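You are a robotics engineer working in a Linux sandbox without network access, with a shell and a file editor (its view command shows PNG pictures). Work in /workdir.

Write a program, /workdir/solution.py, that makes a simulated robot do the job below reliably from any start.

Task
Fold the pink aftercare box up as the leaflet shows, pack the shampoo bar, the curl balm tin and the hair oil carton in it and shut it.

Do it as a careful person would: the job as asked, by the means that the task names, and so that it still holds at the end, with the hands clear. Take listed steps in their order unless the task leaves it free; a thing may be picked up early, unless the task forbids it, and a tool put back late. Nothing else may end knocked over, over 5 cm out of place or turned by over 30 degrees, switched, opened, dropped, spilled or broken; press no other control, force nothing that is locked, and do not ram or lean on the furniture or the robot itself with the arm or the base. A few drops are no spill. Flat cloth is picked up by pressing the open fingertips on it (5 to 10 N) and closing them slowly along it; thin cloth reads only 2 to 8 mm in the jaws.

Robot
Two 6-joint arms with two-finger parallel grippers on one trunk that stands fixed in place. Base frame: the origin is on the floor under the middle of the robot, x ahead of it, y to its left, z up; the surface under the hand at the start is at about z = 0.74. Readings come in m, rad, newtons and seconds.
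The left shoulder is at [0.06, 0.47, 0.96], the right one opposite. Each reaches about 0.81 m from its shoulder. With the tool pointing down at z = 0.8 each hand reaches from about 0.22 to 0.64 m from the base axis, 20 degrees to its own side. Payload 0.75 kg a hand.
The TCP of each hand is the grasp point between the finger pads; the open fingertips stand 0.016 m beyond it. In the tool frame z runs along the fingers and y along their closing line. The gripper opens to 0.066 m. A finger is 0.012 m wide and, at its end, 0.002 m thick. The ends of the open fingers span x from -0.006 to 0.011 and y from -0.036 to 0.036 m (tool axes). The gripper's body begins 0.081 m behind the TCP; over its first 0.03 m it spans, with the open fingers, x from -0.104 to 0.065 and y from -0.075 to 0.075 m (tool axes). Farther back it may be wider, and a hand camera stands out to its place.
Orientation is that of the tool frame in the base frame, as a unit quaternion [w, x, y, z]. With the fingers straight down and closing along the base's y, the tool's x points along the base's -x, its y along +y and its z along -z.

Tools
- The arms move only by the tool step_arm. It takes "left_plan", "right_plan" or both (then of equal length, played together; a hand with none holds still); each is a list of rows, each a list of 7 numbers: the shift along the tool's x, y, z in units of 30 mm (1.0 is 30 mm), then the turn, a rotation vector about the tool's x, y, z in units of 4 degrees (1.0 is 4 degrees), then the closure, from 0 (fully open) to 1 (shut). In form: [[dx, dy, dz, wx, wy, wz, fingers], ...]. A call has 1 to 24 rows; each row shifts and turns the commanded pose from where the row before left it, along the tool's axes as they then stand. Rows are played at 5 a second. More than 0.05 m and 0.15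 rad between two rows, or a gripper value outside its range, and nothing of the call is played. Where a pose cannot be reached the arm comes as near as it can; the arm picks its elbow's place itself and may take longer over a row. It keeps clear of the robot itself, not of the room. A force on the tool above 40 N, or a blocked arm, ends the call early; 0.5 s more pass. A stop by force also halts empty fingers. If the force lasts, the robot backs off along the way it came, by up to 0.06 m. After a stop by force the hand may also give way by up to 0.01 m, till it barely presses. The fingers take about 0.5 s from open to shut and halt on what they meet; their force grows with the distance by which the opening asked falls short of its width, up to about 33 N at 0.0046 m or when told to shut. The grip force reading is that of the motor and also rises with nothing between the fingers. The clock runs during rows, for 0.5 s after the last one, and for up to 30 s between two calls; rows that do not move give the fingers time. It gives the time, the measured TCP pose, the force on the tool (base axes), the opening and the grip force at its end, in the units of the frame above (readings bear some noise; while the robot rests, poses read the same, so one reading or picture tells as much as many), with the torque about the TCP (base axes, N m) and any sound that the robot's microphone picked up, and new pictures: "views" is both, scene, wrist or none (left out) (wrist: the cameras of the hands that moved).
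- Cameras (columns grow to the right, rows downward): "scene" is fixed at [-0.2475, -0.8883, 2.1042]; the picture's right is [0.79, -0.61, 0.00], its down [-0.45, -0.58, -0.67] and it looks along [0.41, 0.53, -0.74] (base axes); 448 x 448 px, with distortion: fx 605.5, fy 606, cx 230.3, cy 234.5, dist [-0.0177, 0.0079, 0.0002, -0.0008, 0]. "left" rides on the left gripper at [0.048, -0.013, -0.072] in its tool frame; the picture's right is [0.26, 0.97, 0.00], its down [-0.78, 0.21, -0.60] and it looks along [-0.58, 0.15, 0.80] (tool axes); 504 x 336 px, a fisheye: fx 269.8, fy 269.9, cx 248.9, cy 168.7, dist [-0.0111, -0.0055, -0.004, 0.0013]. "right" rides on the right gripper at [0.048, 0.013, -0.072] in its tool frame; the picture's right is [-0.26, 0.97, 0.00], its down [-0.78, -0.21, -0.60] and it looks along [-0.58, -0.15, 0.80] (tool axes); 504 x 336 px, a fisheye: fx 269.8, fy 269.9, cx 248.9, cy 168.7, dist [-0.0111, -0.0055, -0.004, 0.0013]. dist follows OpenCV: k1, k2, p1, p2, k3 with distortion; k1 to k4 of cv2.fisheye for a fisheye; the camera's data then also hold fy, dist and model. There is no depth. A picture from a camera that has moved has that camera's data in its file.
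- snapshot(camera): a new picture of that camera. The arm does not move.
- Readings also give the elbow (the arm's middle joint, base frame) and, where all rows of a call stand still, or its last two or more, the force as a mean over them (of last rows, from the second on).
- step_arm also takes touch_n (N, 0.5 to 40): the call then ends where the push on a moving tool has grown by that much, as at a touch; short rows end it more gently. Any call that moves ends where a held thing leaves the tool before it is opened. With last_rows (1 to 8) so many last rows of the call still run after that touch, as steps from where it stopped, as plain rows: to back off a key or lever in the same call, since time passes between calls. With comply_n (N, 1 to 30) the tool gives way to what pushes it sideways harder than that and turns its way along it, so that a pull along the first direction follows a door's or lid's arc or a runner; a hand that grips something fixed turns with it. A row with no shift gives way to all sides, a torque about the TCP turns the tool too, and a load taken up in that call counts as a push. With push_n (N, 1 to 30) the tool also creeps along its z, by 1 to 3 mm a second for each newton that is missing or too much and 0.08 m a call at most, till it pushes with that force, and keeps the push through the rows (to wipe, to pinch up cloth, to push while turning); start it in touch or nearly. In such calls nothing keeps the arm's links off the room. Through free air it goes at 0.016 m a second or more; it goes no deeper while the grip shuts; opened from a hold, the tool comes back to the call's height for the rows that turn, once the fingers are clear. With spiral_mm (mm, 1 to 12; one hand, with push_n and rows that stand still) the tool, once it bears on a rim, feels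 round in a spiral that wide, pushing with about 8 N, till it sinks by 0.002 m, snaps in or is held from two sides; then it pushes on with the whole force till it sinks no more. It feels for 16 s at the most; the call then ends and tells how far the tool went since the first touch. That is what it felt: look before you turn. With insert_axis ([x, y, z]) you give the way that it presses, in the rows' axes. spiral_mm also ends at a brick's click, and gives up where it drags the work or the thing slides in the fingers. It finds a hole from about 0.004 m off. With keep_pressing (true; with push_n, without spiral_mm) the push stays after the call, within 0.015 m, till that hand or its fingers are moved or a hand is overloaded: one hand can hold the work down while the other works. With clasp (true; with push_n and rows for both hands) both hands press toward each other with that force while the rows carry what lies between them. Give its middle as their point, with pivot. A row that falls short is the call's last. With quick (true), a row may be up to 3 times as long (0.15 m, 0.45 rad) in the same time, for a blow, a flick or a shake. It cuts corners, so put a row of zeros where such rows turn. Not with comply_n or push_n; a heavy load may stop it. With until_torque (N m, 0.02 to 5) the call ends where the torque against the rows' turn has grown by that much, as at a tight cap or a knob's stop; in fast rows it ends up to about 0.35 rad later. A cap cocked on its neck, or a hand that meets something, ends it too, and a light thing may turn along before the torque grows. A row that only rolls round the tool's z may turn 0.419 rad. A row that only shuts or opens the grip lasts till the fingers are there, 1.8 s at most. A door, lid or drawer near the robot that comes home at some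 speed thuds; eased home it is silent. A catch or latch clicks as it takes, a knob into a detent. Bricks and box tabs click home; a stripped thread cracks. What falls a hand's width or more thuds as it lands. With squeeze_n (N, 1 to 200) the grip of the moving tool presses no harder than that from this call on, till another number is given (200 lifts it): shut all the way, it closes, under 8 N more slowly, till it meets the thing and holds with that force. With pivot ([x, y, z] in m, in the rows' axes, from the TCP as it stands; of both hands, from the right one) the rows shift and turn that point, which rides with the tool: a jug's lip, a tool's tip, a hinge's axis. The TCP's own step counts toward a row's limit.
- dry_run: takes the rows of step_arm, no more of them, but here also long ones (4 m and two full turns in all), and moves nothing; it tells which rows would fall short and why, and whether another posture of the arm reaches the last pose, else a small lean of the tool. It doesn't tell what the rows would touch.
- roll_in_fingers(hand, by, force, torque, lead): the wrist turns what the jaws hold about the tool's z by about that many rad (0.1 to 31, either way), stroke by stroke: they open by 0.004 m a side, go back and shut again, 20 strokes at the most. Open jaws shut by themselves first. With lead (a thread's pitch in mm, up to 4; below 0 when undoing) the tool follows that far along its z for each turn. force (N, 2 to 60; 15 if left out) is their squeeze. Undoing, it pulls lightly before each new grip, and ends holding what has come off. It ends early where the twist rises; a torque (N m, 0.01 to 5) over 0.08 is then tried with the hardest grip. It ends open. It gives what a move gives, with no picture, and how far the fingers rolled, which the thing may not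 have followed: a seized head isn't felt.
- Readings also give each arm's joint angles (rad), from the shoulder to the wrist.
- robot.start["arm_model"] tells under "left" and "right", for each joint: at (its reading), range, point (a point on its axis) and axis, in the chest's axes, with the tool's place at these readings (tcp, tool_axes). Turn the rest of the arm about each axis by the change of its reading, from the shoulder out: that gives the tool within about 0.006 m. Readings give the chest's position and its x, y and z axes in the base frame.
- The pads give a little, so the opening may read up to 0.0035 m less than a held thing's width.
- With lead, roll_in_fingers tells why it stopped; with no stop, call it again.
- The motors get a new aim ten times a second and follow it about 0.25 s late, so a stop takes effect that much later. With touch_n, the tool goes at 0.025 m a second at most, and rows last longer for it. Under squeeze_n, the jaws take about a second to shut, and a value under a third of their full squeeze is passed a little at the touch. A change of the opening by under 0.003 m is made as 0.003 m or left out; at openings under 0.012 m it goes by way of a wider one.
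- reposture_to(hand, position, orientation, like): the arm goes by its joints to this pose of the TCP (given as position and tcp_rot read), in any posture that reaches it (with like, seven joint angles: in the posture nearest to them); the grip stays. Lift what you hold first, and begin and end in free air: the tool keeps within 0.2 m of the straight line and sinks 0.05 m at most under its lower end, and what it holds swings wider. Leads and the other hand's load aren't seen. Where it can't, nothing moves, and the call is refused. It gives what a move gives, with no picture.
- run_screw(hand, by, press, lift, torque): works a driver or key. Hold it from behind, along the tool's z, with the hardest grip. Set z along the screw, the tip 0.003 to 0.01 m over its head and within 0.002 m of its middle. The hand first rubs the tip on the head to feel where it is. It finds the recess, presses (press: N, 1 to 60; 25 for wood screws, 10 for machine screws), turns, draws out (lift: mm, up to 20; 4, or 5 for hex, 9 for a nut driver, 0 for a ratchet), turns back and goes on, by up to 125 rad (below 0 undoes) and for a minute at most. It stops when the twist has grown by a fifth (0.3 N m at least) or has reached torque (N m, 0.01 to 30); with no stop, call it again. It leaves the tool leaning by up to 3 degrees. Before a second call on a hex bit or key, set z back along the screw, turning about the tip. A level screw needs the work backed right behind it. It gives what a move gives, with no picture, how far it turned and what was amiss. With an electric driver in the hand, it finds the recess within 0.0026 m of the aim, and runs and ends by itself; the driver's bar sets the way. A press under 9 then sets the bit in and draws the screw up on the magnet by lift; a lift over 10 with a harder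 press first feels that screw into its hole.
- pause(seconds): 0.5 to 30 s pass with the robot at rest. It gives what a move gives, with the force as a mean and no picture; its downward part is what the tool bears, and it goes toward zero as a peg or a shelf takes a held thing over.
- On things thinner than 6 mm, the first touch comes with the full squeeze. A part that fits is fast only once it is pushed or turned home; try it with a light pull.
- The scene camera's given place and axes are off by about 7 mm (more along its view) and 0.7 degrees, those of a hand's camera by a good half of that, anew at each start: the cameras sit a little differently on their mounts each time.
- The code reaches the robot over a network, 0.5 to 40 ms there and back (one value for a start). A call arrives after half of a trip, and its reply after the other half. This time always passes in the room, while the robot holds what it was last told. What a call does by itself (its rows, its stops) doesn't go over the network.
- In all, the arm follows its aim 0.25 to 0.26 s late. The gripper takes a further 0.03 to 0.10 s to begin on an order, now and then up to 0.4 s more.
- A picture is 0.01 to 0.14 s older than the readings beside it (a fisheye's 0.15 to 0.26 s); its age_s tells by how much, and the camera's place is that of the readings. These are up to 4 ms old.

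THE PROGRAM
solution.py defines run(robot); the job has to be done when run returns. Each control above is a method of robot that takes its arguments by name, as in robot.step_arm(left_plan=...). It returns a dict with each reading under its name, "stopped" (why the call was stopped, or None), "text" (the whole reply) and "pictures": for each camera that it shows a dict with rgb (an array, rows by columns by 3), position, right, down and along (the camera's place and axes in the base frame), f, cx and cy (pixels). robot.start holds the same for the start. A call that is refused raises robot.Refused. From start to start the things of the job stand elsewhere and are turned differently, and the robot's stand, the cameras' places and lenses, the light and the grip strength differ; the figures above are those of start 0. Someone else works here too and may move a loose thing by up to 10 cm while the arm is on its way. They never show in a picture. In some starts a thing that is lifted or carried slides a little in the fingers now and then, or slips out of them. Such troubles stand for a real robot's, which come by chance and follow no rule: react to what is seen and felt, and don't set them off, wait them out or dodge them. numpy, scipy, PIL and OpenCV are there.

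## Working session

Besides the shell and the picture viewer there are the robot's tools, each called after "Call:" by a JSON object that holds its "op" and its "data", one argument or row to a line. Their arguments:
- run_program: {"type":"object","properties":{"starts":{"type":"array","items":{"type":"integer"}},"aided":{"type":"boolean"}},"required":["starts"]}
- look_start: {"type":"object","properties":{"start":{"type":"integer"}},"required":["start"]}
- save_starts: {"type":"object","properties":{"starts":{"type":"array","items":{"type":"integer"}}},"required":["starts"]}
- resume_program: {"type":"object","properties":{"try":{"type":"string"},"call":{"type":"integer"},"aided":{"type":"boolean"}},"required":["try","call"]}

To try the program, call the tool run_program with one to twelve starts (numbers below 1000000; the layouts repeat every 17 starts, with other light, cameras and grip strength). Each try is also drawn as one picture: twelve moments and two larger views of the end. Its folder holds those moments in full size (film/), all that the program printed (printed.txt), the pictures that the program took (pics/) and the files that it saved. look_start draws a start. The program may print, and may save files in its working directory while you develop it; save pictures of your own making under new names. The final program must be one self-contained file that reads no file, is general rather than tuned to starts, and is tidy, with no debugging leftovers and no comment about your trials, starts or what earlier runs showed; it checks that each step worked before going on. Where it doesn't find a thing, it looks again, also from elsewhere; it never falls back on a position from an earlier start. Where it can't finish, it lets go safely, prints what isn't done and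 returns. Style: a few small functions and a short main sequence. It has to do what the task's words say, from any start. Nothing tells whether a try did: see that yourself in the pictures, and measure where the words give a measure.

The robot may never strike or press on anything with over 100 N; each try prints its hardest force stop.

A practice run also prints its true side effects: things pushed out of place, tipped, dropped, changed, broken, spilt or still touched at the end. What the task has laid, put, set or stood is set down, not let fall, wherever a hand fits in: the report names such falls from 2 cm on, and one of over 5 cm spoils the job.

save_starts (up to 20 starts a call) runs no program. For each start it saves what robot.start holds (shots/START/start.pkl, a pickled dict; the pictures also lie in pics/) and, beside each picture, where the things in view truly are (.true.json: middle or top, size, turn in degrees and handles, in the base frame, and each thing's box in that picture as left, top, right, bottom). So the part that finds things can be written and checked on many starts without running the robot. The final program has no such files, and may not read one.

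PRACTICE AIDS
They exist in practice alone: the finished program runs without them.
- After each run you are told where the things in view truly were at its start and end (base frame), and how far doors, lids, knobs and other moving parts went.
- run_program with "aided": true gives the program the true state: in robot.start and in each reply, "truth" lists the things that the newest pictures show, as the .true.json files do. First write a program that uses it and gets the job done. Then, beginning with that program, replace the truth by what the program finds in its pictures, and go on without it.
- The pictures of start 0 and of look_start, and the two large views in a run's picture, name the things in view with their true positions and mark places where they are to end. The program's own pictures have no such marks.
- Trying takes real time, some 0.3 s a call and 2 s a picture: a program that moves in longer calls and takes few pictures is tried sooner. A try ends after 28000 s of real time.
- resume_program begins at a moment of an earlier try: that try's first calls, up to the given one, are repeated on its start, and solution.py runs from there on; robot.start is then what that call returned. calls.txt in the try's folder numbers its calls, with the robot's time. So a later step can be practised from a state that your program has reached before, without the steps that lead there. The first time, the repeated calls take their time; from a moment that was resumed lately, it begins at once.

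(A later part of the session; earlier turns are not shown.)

```bash
cd /workdir/dev && cat p4_job.py
```

```text
def pointing(heading, tilt, roll=0):
    """Tool axes for fingers that lean by tilt so as to point along heading (degrees)."""
    return rz(heading) @ ry(-tilt) @ rz(roll) @ DOWN


def across(F, u, w, tilt, width=0.0, v=0.0, flip=1):
    """Tip pose for jaws that close across the crease F and lean inward by tilt, the inner tip at u, v, w (mm)."""
    R = ry(-tilt)
    return F @ frame(R @ rz(-90 * flip) @ DOWN, (np.array([u, v, w]) + R @ [width / 2, 0, 0]) * MM)


def behind(F, point, width, v, flip):
    """Goal for jaws that lean away from the crease F, the outer tip at a point (u, w in mm)."""
    return across(F, point[0] - 0.743 * width, point[1] + 0.669 * width, -42, width, v, flip), width * MM


def wall_point(angle, along, off=0.0):
    """Place (u, w in mm) of a point at a distance along a panel that stands at an angle, off its middle plane."""
    a = np.radians(angle)
    return np.array([along * np.cos(a) + off * np.sin(a), along * np.sin(a) - off * np.cos(a)])


def raised(T, height):
    return frame(np.eye(3), [0, 0, height]) @ T


def backed(T, distance):
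    return T @ frame(np.eye(3), [0, 0, -distance])


class Job:
    """The two arms, the box as last seen, and the moves that all steps share."""

    def __init__(self, robot):
        self.left, self.right = Arm(robot, "left"), Arm(robot, "right")
        self.box = Box(*self.left.tip()[:2, 3], 0)
        self.focus, self.first_y, self.spots = 0, None, {}

    def on_box(self, point, R=DOWN):
        return self.box.panel("base") @ frame(R, np.array(point, float) * MM)

    def travel(self, arm, tip, width, **options):
        poses = placed(self.box)[BLANK.piece]
        top = ((poses[:, 2, :3] * BLANK.points).sum(1) + poses[:, 2, 3]).max()
        arm.travel(tip, width, max(TABLE + 0.09, top + 0.035), **options)

    def alight(self, arm, tip, width, heights=(22, 8)):
        """Come straight down on a pose, trimming the arm's error on the way."""
        self.travel(arm, raised(tip, 60 * MM), width)
        for height in heights:
            arm.go([(raised(tip, height * MM), width)], 0.015)
            arm.trim()
        arm.go([(tip, width)], 0.004)

    def close_in(self, arm, tip, width):
        """Come to a pose along the fingers, trimming the arm's error on the way."""
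        self.travel(arm, backed(tip, 0.075), width)
        arm.go([(backed(tip, 0.035), width)], 0.015)
        arm.trim()
        arm.go([(tip, width)], 0.008)

    def hold_down(self, arm, point, R, newtons):
        self.alight(arm, self.on_box(point, R), 0, heights=(10,))
        arm.press(newtons)
        log("holds", arm)

    def park(self, arm):
        if arm is self.left:
            self.travel(arm, self.on_box((-20, 270, 240), pointing(-90, 0)), OPEN)
        else:
            self.travel(arm, frame(DOWN, [0.36, -0.4, TABLE + 0.22]), OPEN)

    def picture(self, arm, target, heading, tilt, roll, distance):
        """Picture a point from a distance, just clear of the fingertips."""
        R = pointing(heading, tilt, roll)
        tip = frame(R, target - R @ (distance * unit(np.array([-0.4, 0, 1])) + [0.045, 0, -0.088]))
        self.travel(arm, tip, OPEN, wait=2, views="wrist")
        return View(arm, target)

    def look(self, *creases):
        """Picture the box from two sides and measure it anew; look again from farther off if that fails."""
        for distance, names in ((0.31, creases), (0.38, HINGES), (0.26, HINGES)):
            target = self.on_box((-10, self.focus, 30))[:3, 3]
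            target[:2] = np.clip(target[:2], (0.35, -0.02), (0.46, 0.45))
            views = [self.picture(self.left, target, heading, 0, 0, distance) for heading in (0, -90)]
            if fit_box(views, self.box, names) > 0.5:
                return
        raise Mishap("the box is not to be made out")

    def release(self):
        """Open both hands a little and draw them out of whatever they touch."""
        for arm in (self.left, self.right):
            here, width = arm.tip(), min(OPEN, arm.opening + 0.012)
            if here[2, 3] < TABLE + 0.18:
                with suppress(Mishap):
                    arm.go([(here, width)], wait=3, squeeze_n=200)
                    arm.go([(backed(here, 0.01), width), (backed(here, 0.07), width)], 0.012)
            arm.carrying = False
        self.park(self.right)

    def attempt(self, what, done, act, creases=(), tries=3):
        """Act and look till a step is done."""
        for _ in range(tries):
            if done():
                return
            try:
                act()
            except Mishap as trouble:
                print(what, "-", trouble)
                self.release()
            self.look(*creases)
        if not done():
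            raise Mishap(what)

    def fold(self, name, least, act, also=(), tries=3):
        self.attempt("folding the " + name, lambda: self.box.fold[name] >= least, lambda: act(self, name), (name, *also), tries)


TOURS = {  # point along the blank (mm), heading, tilt, roll, distance
    "left": ((120, 0, 20, -90, 0.34), (0, -90, 20, 180, 0.24), (0, -90, 40, 90, 0.34), (120, -90, 40, 180, 0.24),
             (120, 90, 20, -90, 0.24), (120, 180, 20, 90, 0.24)),
    "right": ((-70, 90, 20, -90, 0.34), (-70, 90, 40, 180, 0.24), (0, 90, 40, 0, 0.34), (-70, 90, 40, 0, 0.34),
              (0, 90, 40, 90, 0.34), (-70, 45, 20, 90, 0.34)),
}


def find_blank(job):
    for y in (job.box.y + 0.05, 0.25, -0.05):
        job.box = Box(0.42, y, 0)
        if pair_roughly(job.picture(job.left, np.array([0.4, y, TABLE]), 0, 0, 0, 0.4), job.box):
            return
    raise Mishap("finding the blank")


def learn_errors(job, arm):
    """Picture the flat blank from all round to learn where the arm's fingertips and camera truly are."""
    for _ in range(3):
        pairs = []
        for along, *viewpoint in TOURS[arm.name]:
            with suppress(Mishap):
                view = job.picture(arm, job.on_box((-20, along, 0))[:3, 3], *viewpoint)
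                misses = pair_roughly(view, Box(job.box.x, job.box.y, job.box.yaw))
                pairs += [(view, misses)] * bool(misses)
        if len(pairs) >= 4 and calibrate(arm, job.box, pairs, 0.05 if arm is job.left else 1e-4) < 0.8:
            return
        arm.correct(np.zeros(15))
        if arm is job.left:
            find_blank(job)
        else:
            job.park(arm)
            job.look()
            job.park(job.left)
    raise Mishap("measuring the %s arm against the blank" % arm.name)


def drag(job, x, y):
    """Press both fingertips on the base and slide the box to a place, square to the robot."""
    arm, start = job.left, job.on_box((0, 20, CARD), pointing(-90, 0))
    end = frame(pointing(-90, 0), [x, y + 0.02, start[2, 3]])
    job.alight(arm, start, 0.05, heights=(10,))
    arm.press(10)
    goal = end.copy()
    for _ in range(3):
        arm.go([(goal, 0.05)], 0.012, push=arm.push)
        miss = (end - arm.tip())[:2, 3]
        log("slid", arm)
        if np.linalg.norm(miss) < 3 * MM:
            break
        goal[:2, 3] += miss
    arm.go([(raised(blend(goal, end, 0.7), 0.001), 0.05)], push=arm.push / 2)
    arm.go([(raised(end, 0.006), 0.05), (raised(end, 0.07), 0.05)], 0.02)
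    job.box.x, job.box.y, job.box.yaw = x, y, 0


def bring(job, x, y, within=0.014):
    box = job.box
    job.attempt("sliding the box into reach", lambda: max(abs(box.x - x), abs(box.y - y)) < within and abs(box.yaw) < 6,
                lambda: drag(job, x, y), tries=4)


def centre(job, within=0.014):
    """Bring the blank where both hands reach it, no nearer to the tray than it lay."""
    bring(job, 0.388, max(0.17, job.first_y), within)


def get_ready(job):
    job.park(job.right)
    find_blank(job)
    learn_errors(job, job.left)
    job.first_y = job.box.y
    centre(job)
    job.park(job.left)
    learn_errors(job, job.right)
    job.park(job.right)


class Lever:
    """One fingertip stands inside a crease and holds the blank while the other works the flap (mm, degrees)."""

    def __init__(self, job, F, length, angle, flip, v=0, farthest=33):
        self.job, self.arm, self.F, self.length, self.v, self.flip = job, job.left, F, length, v, flip
        self.rise = length * np.sin(np.radians(angle))
        self.inside = min(59 - length * np.cos(np.radians(angle)) - CARD / 2 * self.rise / length, farthest)
        self.lean = -1.8 if angle < 12 else 1

    def __enter__(self):
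        self.job.alight(self.arm, self.pose(self.lean, 66), OPEN)
        return self

    def __exit__(self, *_):
        self.upright(2)
        self.arm.go([(self.pose(2, 66, 6), OPEN), (self.pose(2, 66, 60), OPEN)], 0.015)
        log("off", self.arm)

    def pose(self, lean, opening, lift=0.0):
        return across(self.F, -self.inside, CARD / 2 + lift, lean, opening, self.v, self.flip)

    def span(self, lean):
        """Jaw opening at which the flap's edge stays where the outer finger caught it."""
        t = np.radians(lean)
        return np.sqrt(max(self.length ** 2 - (self.rise + self.inside * np.sin(t)) ** 2, 0)) + self.inside * np.cos(t)

    def catch(self, press, squeeze):
        self.arm.press(press)
        self.arm.grip((self.span(0) - 7) * MM, squeeze, wait=6)
        log("caught", self.arm, 1)

    def rock(self, lean, **options):
        slack = self.arm.opening / MM - self.span(self.lean)
        leans = np.linspace(self.lean, lean, 2 + int(abs(lean - self.lean) / 3.5))[1:]
        goals = [(self.pose(a, self.span(a) + slack), (self.span(a) + slack - 5) * MM) for a in leans]
        self.lean = lean
        self.arm.go(goals, 0.024, push=self.arm.push, **options)
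        log("rock %d" % lean, self.arm, 1)

    def jaws(self, lean, opening, step=0.012, **options):
        self.lean = lean
        self.arm.go([(self.pose(lean, opening), opening * MM)], step, **{"push": self.arm.push, **options})
        log("jaws %d %d" % (lean, opening), self.arm, 1)

    def upright(self, lean):
        self.jaws(self.lean, min(66, self.arm.opening / MM + 4), push=(0, 0, -8), squeeze_n=200)
        self.arm.go([(self.pose(0.6 * self.lean, 58), 58 * MM), (self.pose(lean, 66), OPEN)], 0.01, push=self.arm.push)
        self.lean = lean

    def close(self):
        """Close the jaws step by step; tells whether they came all the way."""
        while self.arm.opening > 11 * MM:
            opening = max(self.arm.opening / MM - 10, 6)
            self.jaws(42, opening, 0.002, squeeze_n=10)
            if self.arm.opening / MM > opening + 4:
                return self.arm.opening < 25 * MM
        return True

    def lift(self, first=14):
        """Catch a low flap by its edge and rock it up: a little at first, so that the second catch is sure."""
        if self.rise < 2.5:
            self.catch(23, 15)
            self.rock(first)
            self.rock(2)
            self.jaws(-1.5, min(66, self.arm.opening / MM + 6), 0.003, squeeze_n=200)
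        if self.rise < 0.33 * self.length:
            self.catch(19, 9)
            self.rock(16)
            self.rock(32)
            self.rock(44, squeeze_n=8)
            self.upright(0)
            self.rise = 0.42 * self.length

    def fold(self):
        for _ in range(2):
            if self.rise < 0.75 * self.length:
                self.catch(19, 9)
                for lean in (16, 30, 42):
                    self.rock(lean)
            else:
                self.arm.press(19)
                self.jaws(20, 54, squeeze_n=10)
                self.jaws(42, 34)
            if self.close():
                return
            self.upright(0)
            self.rise = 0.62 * self.length

    def flatten(self, lean, openings):
        """Push a standing flap nearly flat and hold it there, so that it springs back only to about square."""
        self.arm.press(17)
        self.jaws(lean / 2, 64, squeeze_n=15)
        self.jaws(lean, 55)
        for opening in openings:
            self.jaws(lean, opening, 0.003)
        self.arm.follow([(self.arm.aim, self.arm.width)], self.arm.push, wait=8)
        log("flat", self.arm)


def raise_side(job, name):
    angle = job.box.fold[name]
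    with Lever(job, job.box.crease(name), 49.3, angle, 1 if "right" in name else -1) as lever:
        lever.lift()
        lever.fold()
    job.box.fold[name] = min(angle + 45, 76)


def set_side(job, name):
    with Lever(job, job.box.crease(name), 49.3, job.box.fold[name], 1 if "right" in name else -1, farthest=46) as lever:
        lever.flatten(42, (26, 19, 0.3 * lever.inside))
    job.box.fold[name] = 85


def fold_sides(job):
    for side in ("right", "left"):
        ears = side + " front ear", side + " back ear"
        centre(job)
        job.fold(side + " side", 66, raise_side, tries=6)
        job.fold(side + " side", 81.5, set_side, ears, tries=4)


def pinch_ear(job, name):
    """Take an ear from above and turn it far past square, while the right hand holds the blank down."""
    arm, side, first = job.left, HINGES[name][0], job.box.fold[name]
    right = side == "right side"
    up, F = 1 if right == ("back" in name) else -1, job.box.crease(name, {side: 88})
    slant, peak = {"left front ear": (28, 165), "right front ear": (10, 165)}.get(name, (0, 170))

    def pose(angle, height=35):
        R = ry(-angle) @ rx(90 * up) @ ry(-slant * np.clip((140 - angle) / 70, 0, 1)) @ rz(180 * right) @ DOWN
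        return F @ frame(R, ry(-angle) @ [46 * MM, -up * height * MM, 0])

    if not job.right.push.any():
        job.hold_down(job.right, (-60 if right else 60, -168, 6), pointing(62, 32), 8)
    job.alight(arm, pose(first), 40 * MM, heights=(30,))
    arm.grip(0, 15, wait=6)
    log("pinched", arm)
    arm.go([(pose(a), 0) for a in np.linspace(first, peak, 10)[1:]], 0.024, wait=8)
    log("turned", arm)
    arm.go([(pose(a), 0) for a in (148, 130, 112, 94)], 0.024)
    arm.go([(pose(92), 0.016), (pose(92, 40), 0.02), (pose(92, 80), 0.03)], 0.015, squeeze_n=200)
    job.box.fold[name] = 88


def let_go(arm, height=0.08):
    here = arm.tip(arm.aim)
    arm.go([(raised(here, 0.006), arm.width), (raised(here, height), arm.width)], 0.03)


def fold_ears(job):
    centre(job)
    for side in ("right", "left"):
        job.fold(side + " front ear", 78, pinch_ear, tries=4)
        job.fold(side + " back ear", 86.5, pinch_ear, tries=4)
        let_go(job.right)
    job.park(job.right)


FRONT = "front wall", "wall top", "inner wall"


def lift_front(job):
    F = job.box.crease("wall top") @ frame(np.eye(3), [3.45 * MM, 0, 0])
    with Lever(job, F, 50, job.box.fold["wall top"] + job.box.fold["inner wall"], -1) as lever:
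        lever.lift(24)
    job.box.fold.update({"wall top": 9, "inner wall": 4})


def anchor_base(job):
    job.hold_down(job.left, (0, 46, 4), pointing(-90, 36, 90), 14)


def raise_front(job, name):
    """Slide a right fingertip under the lifted edge and sweep the front wall up, as far as the arm reaches."""
    arm, F = job.right, job.box.crease(name)
    path = [behind(F, point, 50, -25, -1) for point in ((93, 1), (87, 27), (73, 49), (54, 67), (31, 80), (-8, 79), (-22, 71), (-28, 62))]
    anchor_base(job)
    job.alight(arm, *behind(F, (114, 1.5), 50, -25, -1))
    with suppress(OutOfReach):
        for goal in path:
            arm.go([goal], 0.008, push=-F[:3, 0])
            log("raise", arm, 1)
    arm.go([behind(F, point, 50, -25, -1) for point in ((40, 78), (75, 65), (130, 100))], 0.02)
    job.box.fold.update({"front wall": 44, "wall top": 17, "inner wall": 7})
    job.park(arm)
    let_go(job.left)


CURL = (  # inner fingertip (u, w), tilt, opening, push (u, w)
    ((20, 86), -22, 54, (-1, 0)), ((-14, 89), -22, 56, (-2, -1)), ((-25, 81), -20, 58, (-1, -3)),
    ((-32, 72), -15, 58, (0, -4)), ((-35, 62), -12, 56, (1, -4)), ((-35, 52), -9, 52, (1, -4)),
    ((-34, 42), -6, 46, (1, -4)), ((-31, 32), -3, 40, (1, -3)), ((-26, 24), 0, 31, (1, -2)),
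    ((-18, 21), 0, 21, (0, -1)), ((-11, 21), 0, 13, (0, -1)))


def roll_home(job):
    """Curl the inner wall over the ears with the right hand, pinch it, and press the tabs home with the left."""
    arm, left, F, fold = job.right, job.left, job.box.crease("front wall"), job.box.fold

    def goal(point, tilt, width):
        return across(F, *point, tilt, width, -50, 1), width * MM

    def over_ridge(y, z):
        return job.on_box((60, y, z), pointing(-130, 35, 90)), 0

    start = wall_point(fold["front wall"], 49) + wall_point(sum(fold[name] for name in FRONT), 40, 16)
    anchor_base(job)
    job.travel(arm, *goal(start + [40, 25], -22, 30))
    arm.go([goal(start + [12, 0], -22, 40)], 0.015)
    arm.trim()
    for point, tilt, width, push in CURL:
        arm.go([goal(point, tilt, width)], 0.005, push=F[:3, :3] @ [push[0], 0, push[1]])
        log("curl %d %d" % point, arm)
    arm.follow([(arm.solve(goal((-8.4, 20), 0, 10)[0], arm.aim)[0], 0)], (0, 0, -8), wait=5, squeeze_n=10)
    log("pinch", arm)
    let_go(left, 0.085)
    left.go([over_ridge(0, 90), over_ridge(-73, 80)], 0.025)
    for z, step in ((64, 0.01), (55, 0.004)):
        left.trim()
        left.go([over_ridge(-73, z)], step)
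    for newtons in (10, 18, 26):
        left.follow([(left.aim, 0)], (0, 0, -newtons), wait=3)
        log("press", left)
        if "click" in left.reply["text"]:
            break
    left.go([over_ridge(-73, 62), over_ridge(-73, 80), over_ridge(10, 90)], 0.025)
    arm.go([goal((-16, 22), 0, 25)], 0.004, squeeze_n=200)
    arm.go([goal((-16, 80), 0, 25)], 0.012)
    fold.update(zip(FRONT, (90, 80, 100)))
    fold.update({"right side": 89, "left side": 89, "right front ear": 90, "left front ear": 90})
    job.park(arm)


def near_tray(job):
    """Bring the box, its front now off the table, nearer to the right arm."""
    bring(job, 0.372, max(0.075, job.first_y - 0.125))


def fold_front(job):
    fold = job.box.fold

    def front():
        return sum(fold[name] for name in FRONT)

    job.focus = -30
    centre(job, 0.02)
    job.attempt("lifting the front's edge", lambda: front() > 8, lambda: lift_front(job), FRONT[1:], tries=4)
    job.fold("front wall", 20, raise_front, FRONT[1:])
    near_tray(job)
    job.attempt("rolling the front wall in", lambda: fold["front wall"] > 83 and front() > 255, lambda: roll_home(job), FRONT)


TOP = "back wall", "lid", "right lid wing", "left lid wing", "lid flap"


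def hold_front(job):
    arm = job.right
    if not arm.push.any():
        job.park(job.left)
        job.alight(arm, across(job.box.crease("front wall"), -3.4, 22, 0, 0, -30, 1), 36 * MM, heights=(40,))
        arm.grip(0, 18, wait=5)
        arm.follow([(arm.aim, 0)], (0, 0, -6), wait=2)
        log("holds", arm)


def raise_back(job, name):
    """Tilt the box by its front wall, get a finger under the lid's end and swing the back wall up."""
    hold_front(job)
    arm, F, base = job.left, job.box.crease(name), job.box.panel("base")
    held, edge = job.right.tip(job.right.aim), apply(base, [0, -78 * MM, 0])
    end = 233 if job.box.fold["lid flap"] < 30 else 192

    def tilt(angle):
        R = rotv(np.radians(angle) * base[:3, 0])
        job.right.go([(frame(R, edge - R @ edge) @ held, 0)], 0.01, push=job.right.push)

    def under_lid(wall, bend=0):
        return behind(F, wall_point(wall, 49) + wall_point(wall + bend, end - 69), 66, 0, 1)

    tilt(8)
    job.alight(arm, *behind(F, (end + 12, 1.5), 66, 0, 1))
    arm.go([behind(F, (end - 19, 1), 66, 0, 1)], 0.008)
    log("under", arm)
    arm.go([under_lid(8)], 0.01)
    tilt(0)
    arm.go([under_lid(wall) for wall in (25, 45, 65, 80, 90)] + [under_lid(90, 15)], 0.02)
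    log("raised", arm)
    arm.go([under_lid(wall) for wall in (90, 75, 60, 45, 30)], 0.025)
    arm.go([(backed(under_lid(30)[0], 0.08), OPEN)], 0.02)
    job.box.fold[name] = 36


def turn_pinched(arm, pose, first, peak, last, squeeze):
    """Pinch a flap, turn it to a peak, ease it back and draw off."""
    arm.grip(0, squeeze, wait=6)
    log("pinched", arm)
    arm.go([(pose(a), 0) for a in np.linspace(first, peak, 10)[1:]], 0.024, wait=6)
    log("turned", arm)
    arm.go([(pose(a, True), 0) for a in np.linspace(peak, last + 3, 5)[1:]], 0.024)
    off = pose(last, True)
    arm.go([(off, 0.016), (backed(off, 0.005), 0.02), (backed(off, 0.06), 0.03)], 0.015, squeeze_n=200)


def pinch_wing(job, name):
    """Take a wing from beyond the raised lid's end and turn it past square."""
    hold_front(job)
    F, up, first = job.box.crease(name), -1 if "right" in name else 1, job.box.fold[name]

    def pose(angle, _=False):
        R = ry(-angle) @ rx(90 * up) @ ry(22 * np.clip((angle - 30) / 90, 0, 1)) @ rz(180) @ DOWN
        return F @ frame(R, ry(-angle) @ [33 * MM, -up * 38 * MM, 0])

    job.close_in(job.left, pose(first), 40 * MM)
    turn_pinched(job.left, pose, first, 152, 82, 24)
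    job.box.fold[name] = 82


def pinch_tuck(job, name):
    """Take the tuck by its edge and turn it over while the lid is laid back. It must stay springy to hold the lid."""
    hold_front(job)
    fold, first = job.box.fold, job.box.fold[name]

    def pose(angle, laid=False):
        share = 0 if laid else min(1, 1.6 * (136 - angle) / (136 - first))
        F = job.box.crease(name, {key: share * fold[key] for key in TOP[:2]})
        return across(F, *wall_point(angle, 18), angle - 90)

    job.close_in(job.left, pose(first), 40 * MM)
    turn_pinched(job.left, pose, first, 136, 74, 20)
    fold.update({name: 72, "back wall": 3, "lid": 0})


def set_wing(job, name):
    hold_front(job)
    F, way = job.box.crease(name, {"back wall": 0, "lid": 0}), 1 if "right" in name else -1
    with Lever(job, F, 41.4, job.box.fold[name], way, 10 * way, farthest=44) as lever:
        lever.flatten(35, (38, 26, 0.38 * lever.inside))
    job.box.fold.update({name: 91, "back wall": 3})


def fold_lid(job):
    job.focus = 170
    job.fold("back wall", 25, raise_back, TOP[1:])
    for wing in TOP[2:4]:
        job.fold(wing, 62, pinch_wing, TOP[:2])
    job.fold("lid flap", 60, pinch_tuck, TOP[:2])
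    for wing in TOP[2:4]:
        job.fold(wing, 86.5, set_wing, TOP[:2])
    job.fold("back wall", 25, raise_back, TOP[1:2])
    job.release()
    job.look()


def seek(job, name):
    """Look for one of the goods where it is expected, then all over the right hand's part of the table."""
    arm, expected = job.right, job.spots.get(name)
    places = [(*expected[:2], 0.27)] if expected is not None else []
    places += [(0.43, job.box.y - 0.3, 0.38), (job.box.x, job.box.y - 0.05, 0.3), (0.5, job.box.y - 0.17, 0.34), (0.4, -0.4, 0.38)]
    for x, y, distance in places:
        dx, dy = [x, y] - arm.points[0][:2]
        tilt = np.interp(np.hypot(dx, dy), (0.55, 0.7), (0, 20))
        view = job.picture(arm, np.array([x, y, TRAY]), np.degrees(np.arctan2(dy, dx)), tilt, 0, distance)
        spot = find_good(view, name, (x, y), 0.65 * distance)
        if spot is not None:
            job.spots[name] = spot
            return spot
    raise Mishap("finding the " + name)


def carry_path(job, pick, put):
    """Poses that keep a good low over the table and lift it just over the box's wall."""
    poses = [blend(pick, put, s) for s in np.linspace(0, 1, 9)]
    return [raised(T, np.interp(np.hypot(T[0, 3] - job.box.x, T[1, 3] - job.box.y), (0.17, 0.21), (0.064, 0.036))) for T in poses]


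def plan_grasp(job, name, spot):
    """Fingertip poses on a good where it lies and where it goes, tilted no more than the arm's reach asks."""
    _, tint, place, turn = GOODS[name]
    starts, ends = ((spot[2], spot[2] + 180), (turn, turn + 180)) if tint else (range(0, 360, 45), (60,))
    for leans in ((0,), (10, -10), (17, -17)):
        plans = []
        for lean, tilt, start, end, roll in product(leans, (0, 14, 27), starts, ends, (0, 180)):
            R = pointing(0, tilt, roll)
            pick = frame(rz(start) @ rx(lean) @ R, [*spot[:2], TRAY + 0.009])
            put = job.on_box((*place, CARD + 9), rz(end) @ R)
            run = job.right.posture([put, *carry_path(job, pick, put)[::-2], pick, raised(pick, 0.09)], 0.1)
            if run is not None:
                plans.append((tilt + 10 * gap(pick, put)[1] + 200 * max(0, 0.9 - run[:, 2].min()), pick, put))
        if plans:
            return min(plans, key=lambda plan: plan[0])[1:]
    raise OutOfReach("the right hand does not reach the " + name)


def pick_up(job, name, spot, pick):
    """Take a last look from just above a good, then grip it."""
    arm, (size, tint) = job.right, GOODS[name][:2]
    width = min(OPEN, (size[1] + 24) * MM)
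    job.travel(arm, backed(pick, 0.065) @ frame(np.eye(3), [0.02, 0, 0]), OPEN, wait=2, views="wrist")
    seen = find_good(View(arm, spot), name, spot, 0.09)
    log_good(name, spot, seen)
    if seen is None or np.linalg.norm(seen[:2] - spot[:2]) > 0.015:
        raise Mishap("it is no longer where it was")
    pick = frame(rz((seen[2] - spot[2] + 90) % 180 - 90) @ pick[:3, :3], [*seen[:2], pick[2, 3]])
    for height in (0.03, 0.018):
        arm.go([(raised(pick, height), width)], 0.015)
        arm.trim()
    arm.go([(pick, width)], 0.005)
    log("at", arm)
    arm.grip(0, 7, wait=9)
    log("gripped", arm)
    if abs(arm.opening / MM - size[1]) > 10:
        raise Mishap("it is not between the fingers")
    arm.carrying = True
    return pick


def put_in(job, name, spot):
    arm = job.right
    pick, put = plan_grasp(job, name, spot)
    path = carry_path(job, pick_up(job, name, spot, pick), put)
    arm.go([(path[0], 0)], 0.01)
    job.spots[name] = put[:3, 3]
    arm.go([(T, 0) for T in path[1:]], 0.02)
    for height in (0.055, 0.028):
        arm.trim()
        arm.go([(raised(put, height), 0)], 0.012)
    arm.trim()
    arm.go([(put, 0)], 0.006, push=(0, 0, -2), wait=2)
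    log("put", arm)
    width, arm.carrying = min(OPEN, arm.opening + 0.01), False
    arm.grip(width)
    arm.go([(raised(put, 0.02), width), (raised(put, 0.08), width)], 0.012)


def pack(job):
    for name, (_, _, place, _) in GOODS.items():
        for tries_left in range(5, -1, -1):
            spot = seek(job, name)
            log_good(name, spot, spot)
            if np.linalg.norm(spot[:2] - job.on_box((*place, 0))[:2, 3]) < 0.016:
                break
            if not tries_left:
                raise Mishap("packing the " + name)
            try:
                put_in(job, name, spot)
            except Mishap as trouble:
                print("packing the", name, "-", trouble)
                job.release()
    job.park(job.right)
    job.look()


SHUT = (  # back wall, lid, distance of the fingertip from the lid's crease, jaw opening
    (50, 0, 123, 66), (70, 0, 121, 66), (90, 0, 116, 66), (90, 15, 110, 66), (90, 30, 105, 66), (90, 44, 100, 58),
    (90, 53, 98, 40))


def lower_lid(job):
    """Swing the lid over with the left hand, steer the tuck inside the front wall with the right, and press it home."""
    arm, right, F, R = job.left, job.right, job.box.crease("back wall"), pointing(90, 38, -90)

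    def on_lid(wall, bend, along, width):
        return behind(F, wall_point(wall, 49.2) + wall_point(wall + bend, along, 1.5), width, 12, 1)

    def on_tuck(bend, angle, off=1.5):
        u, w = wall_point(90, 49.2) + wall_point(90 + bend, 142.9) + wall_point(90 + bend + angle, 28, off)
        return job.on_box((-16, u + 72.6, w - 1.6), R), 0

    first, tuck = on_lid(job.box.fold["back wall"] - 6, 0, 123, 66), job.box.fold["lid flap"]
    job.hold_down(right, (-16, -73, 54), R, 7)
    job.travel(arm, backed(first[0], 0.08), OPEN)
    arm.go([first] + [on_lid(*pose) for pose in SHUT], 0.02)
    log("over", arm)
    right.go([(job.on_box((-16, y, z), R), 0) for y, z in ((-82, 64), (-96, 100), (-88, 128))], 0.02)
    right.go([on_tuck(52, tuck, 10), on_tuck(52, tuck), on_tuck(52, 88)], 0.008)
    right.go([on_tuck(52, 108)], 0.006, push=2.2 * F[:3, 0])
    log("pushed", right)
    for bends in (range(54, 63, 2), range(64, 71, 2), range(72, 77, 2)):
        together((arm, [on_lid(90, b + 2, 98, 40 - (b - 53) * 0.7) for b in bends]),
                 (right, [on_tuck(b, 108 + (b - 52) * 0.35) for b in bends]))
        log("both", arm)
        log("both", right)
        if arm.force[2] > 12:
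            raise Mishap("the tuck stands on the front wall")
    arm.go([on_lid(90, 82, 98, 24)], 0.006)
    right.go([(backed(right.tip(right.aim), distance), 0) for distance in (0.01, 0.06)], 0.02)
    home = on_lid(90, 90, 98, 24)
    arm.go([home], 0.006)
    arm.press(8)
    log("pressed", arm)
    arm.go([(raised(home[0], 0.012), home[1])], 0.002)
    job.box.fold.update(zip(TOP, (88, 92, 90, 90, 90)))
    let_go(arm)
    job.park(right)


def shut(job):
    fold, job.focus = job.box.fold, 30
    job.attempt("shutting the lid", lambda: fold["back wall"] > 83 and fold["back wall"] + fold["lid"] > 175,
                lambda: lower_lid(job), TOP)


STEPS = get_ready, fold_sides, fold_ears, fold_front, fold_lid, pack, shut


def run(robot):
    job = Job(robot)
    try:
        for step in STEPS:
            step(job)
    except (Mishap, robot.Refused) as trouble:
        print("Not done:", trouble)
    with suppress(Mishap, robot.Refused):
        job.release()
        job.park(job.left)
```

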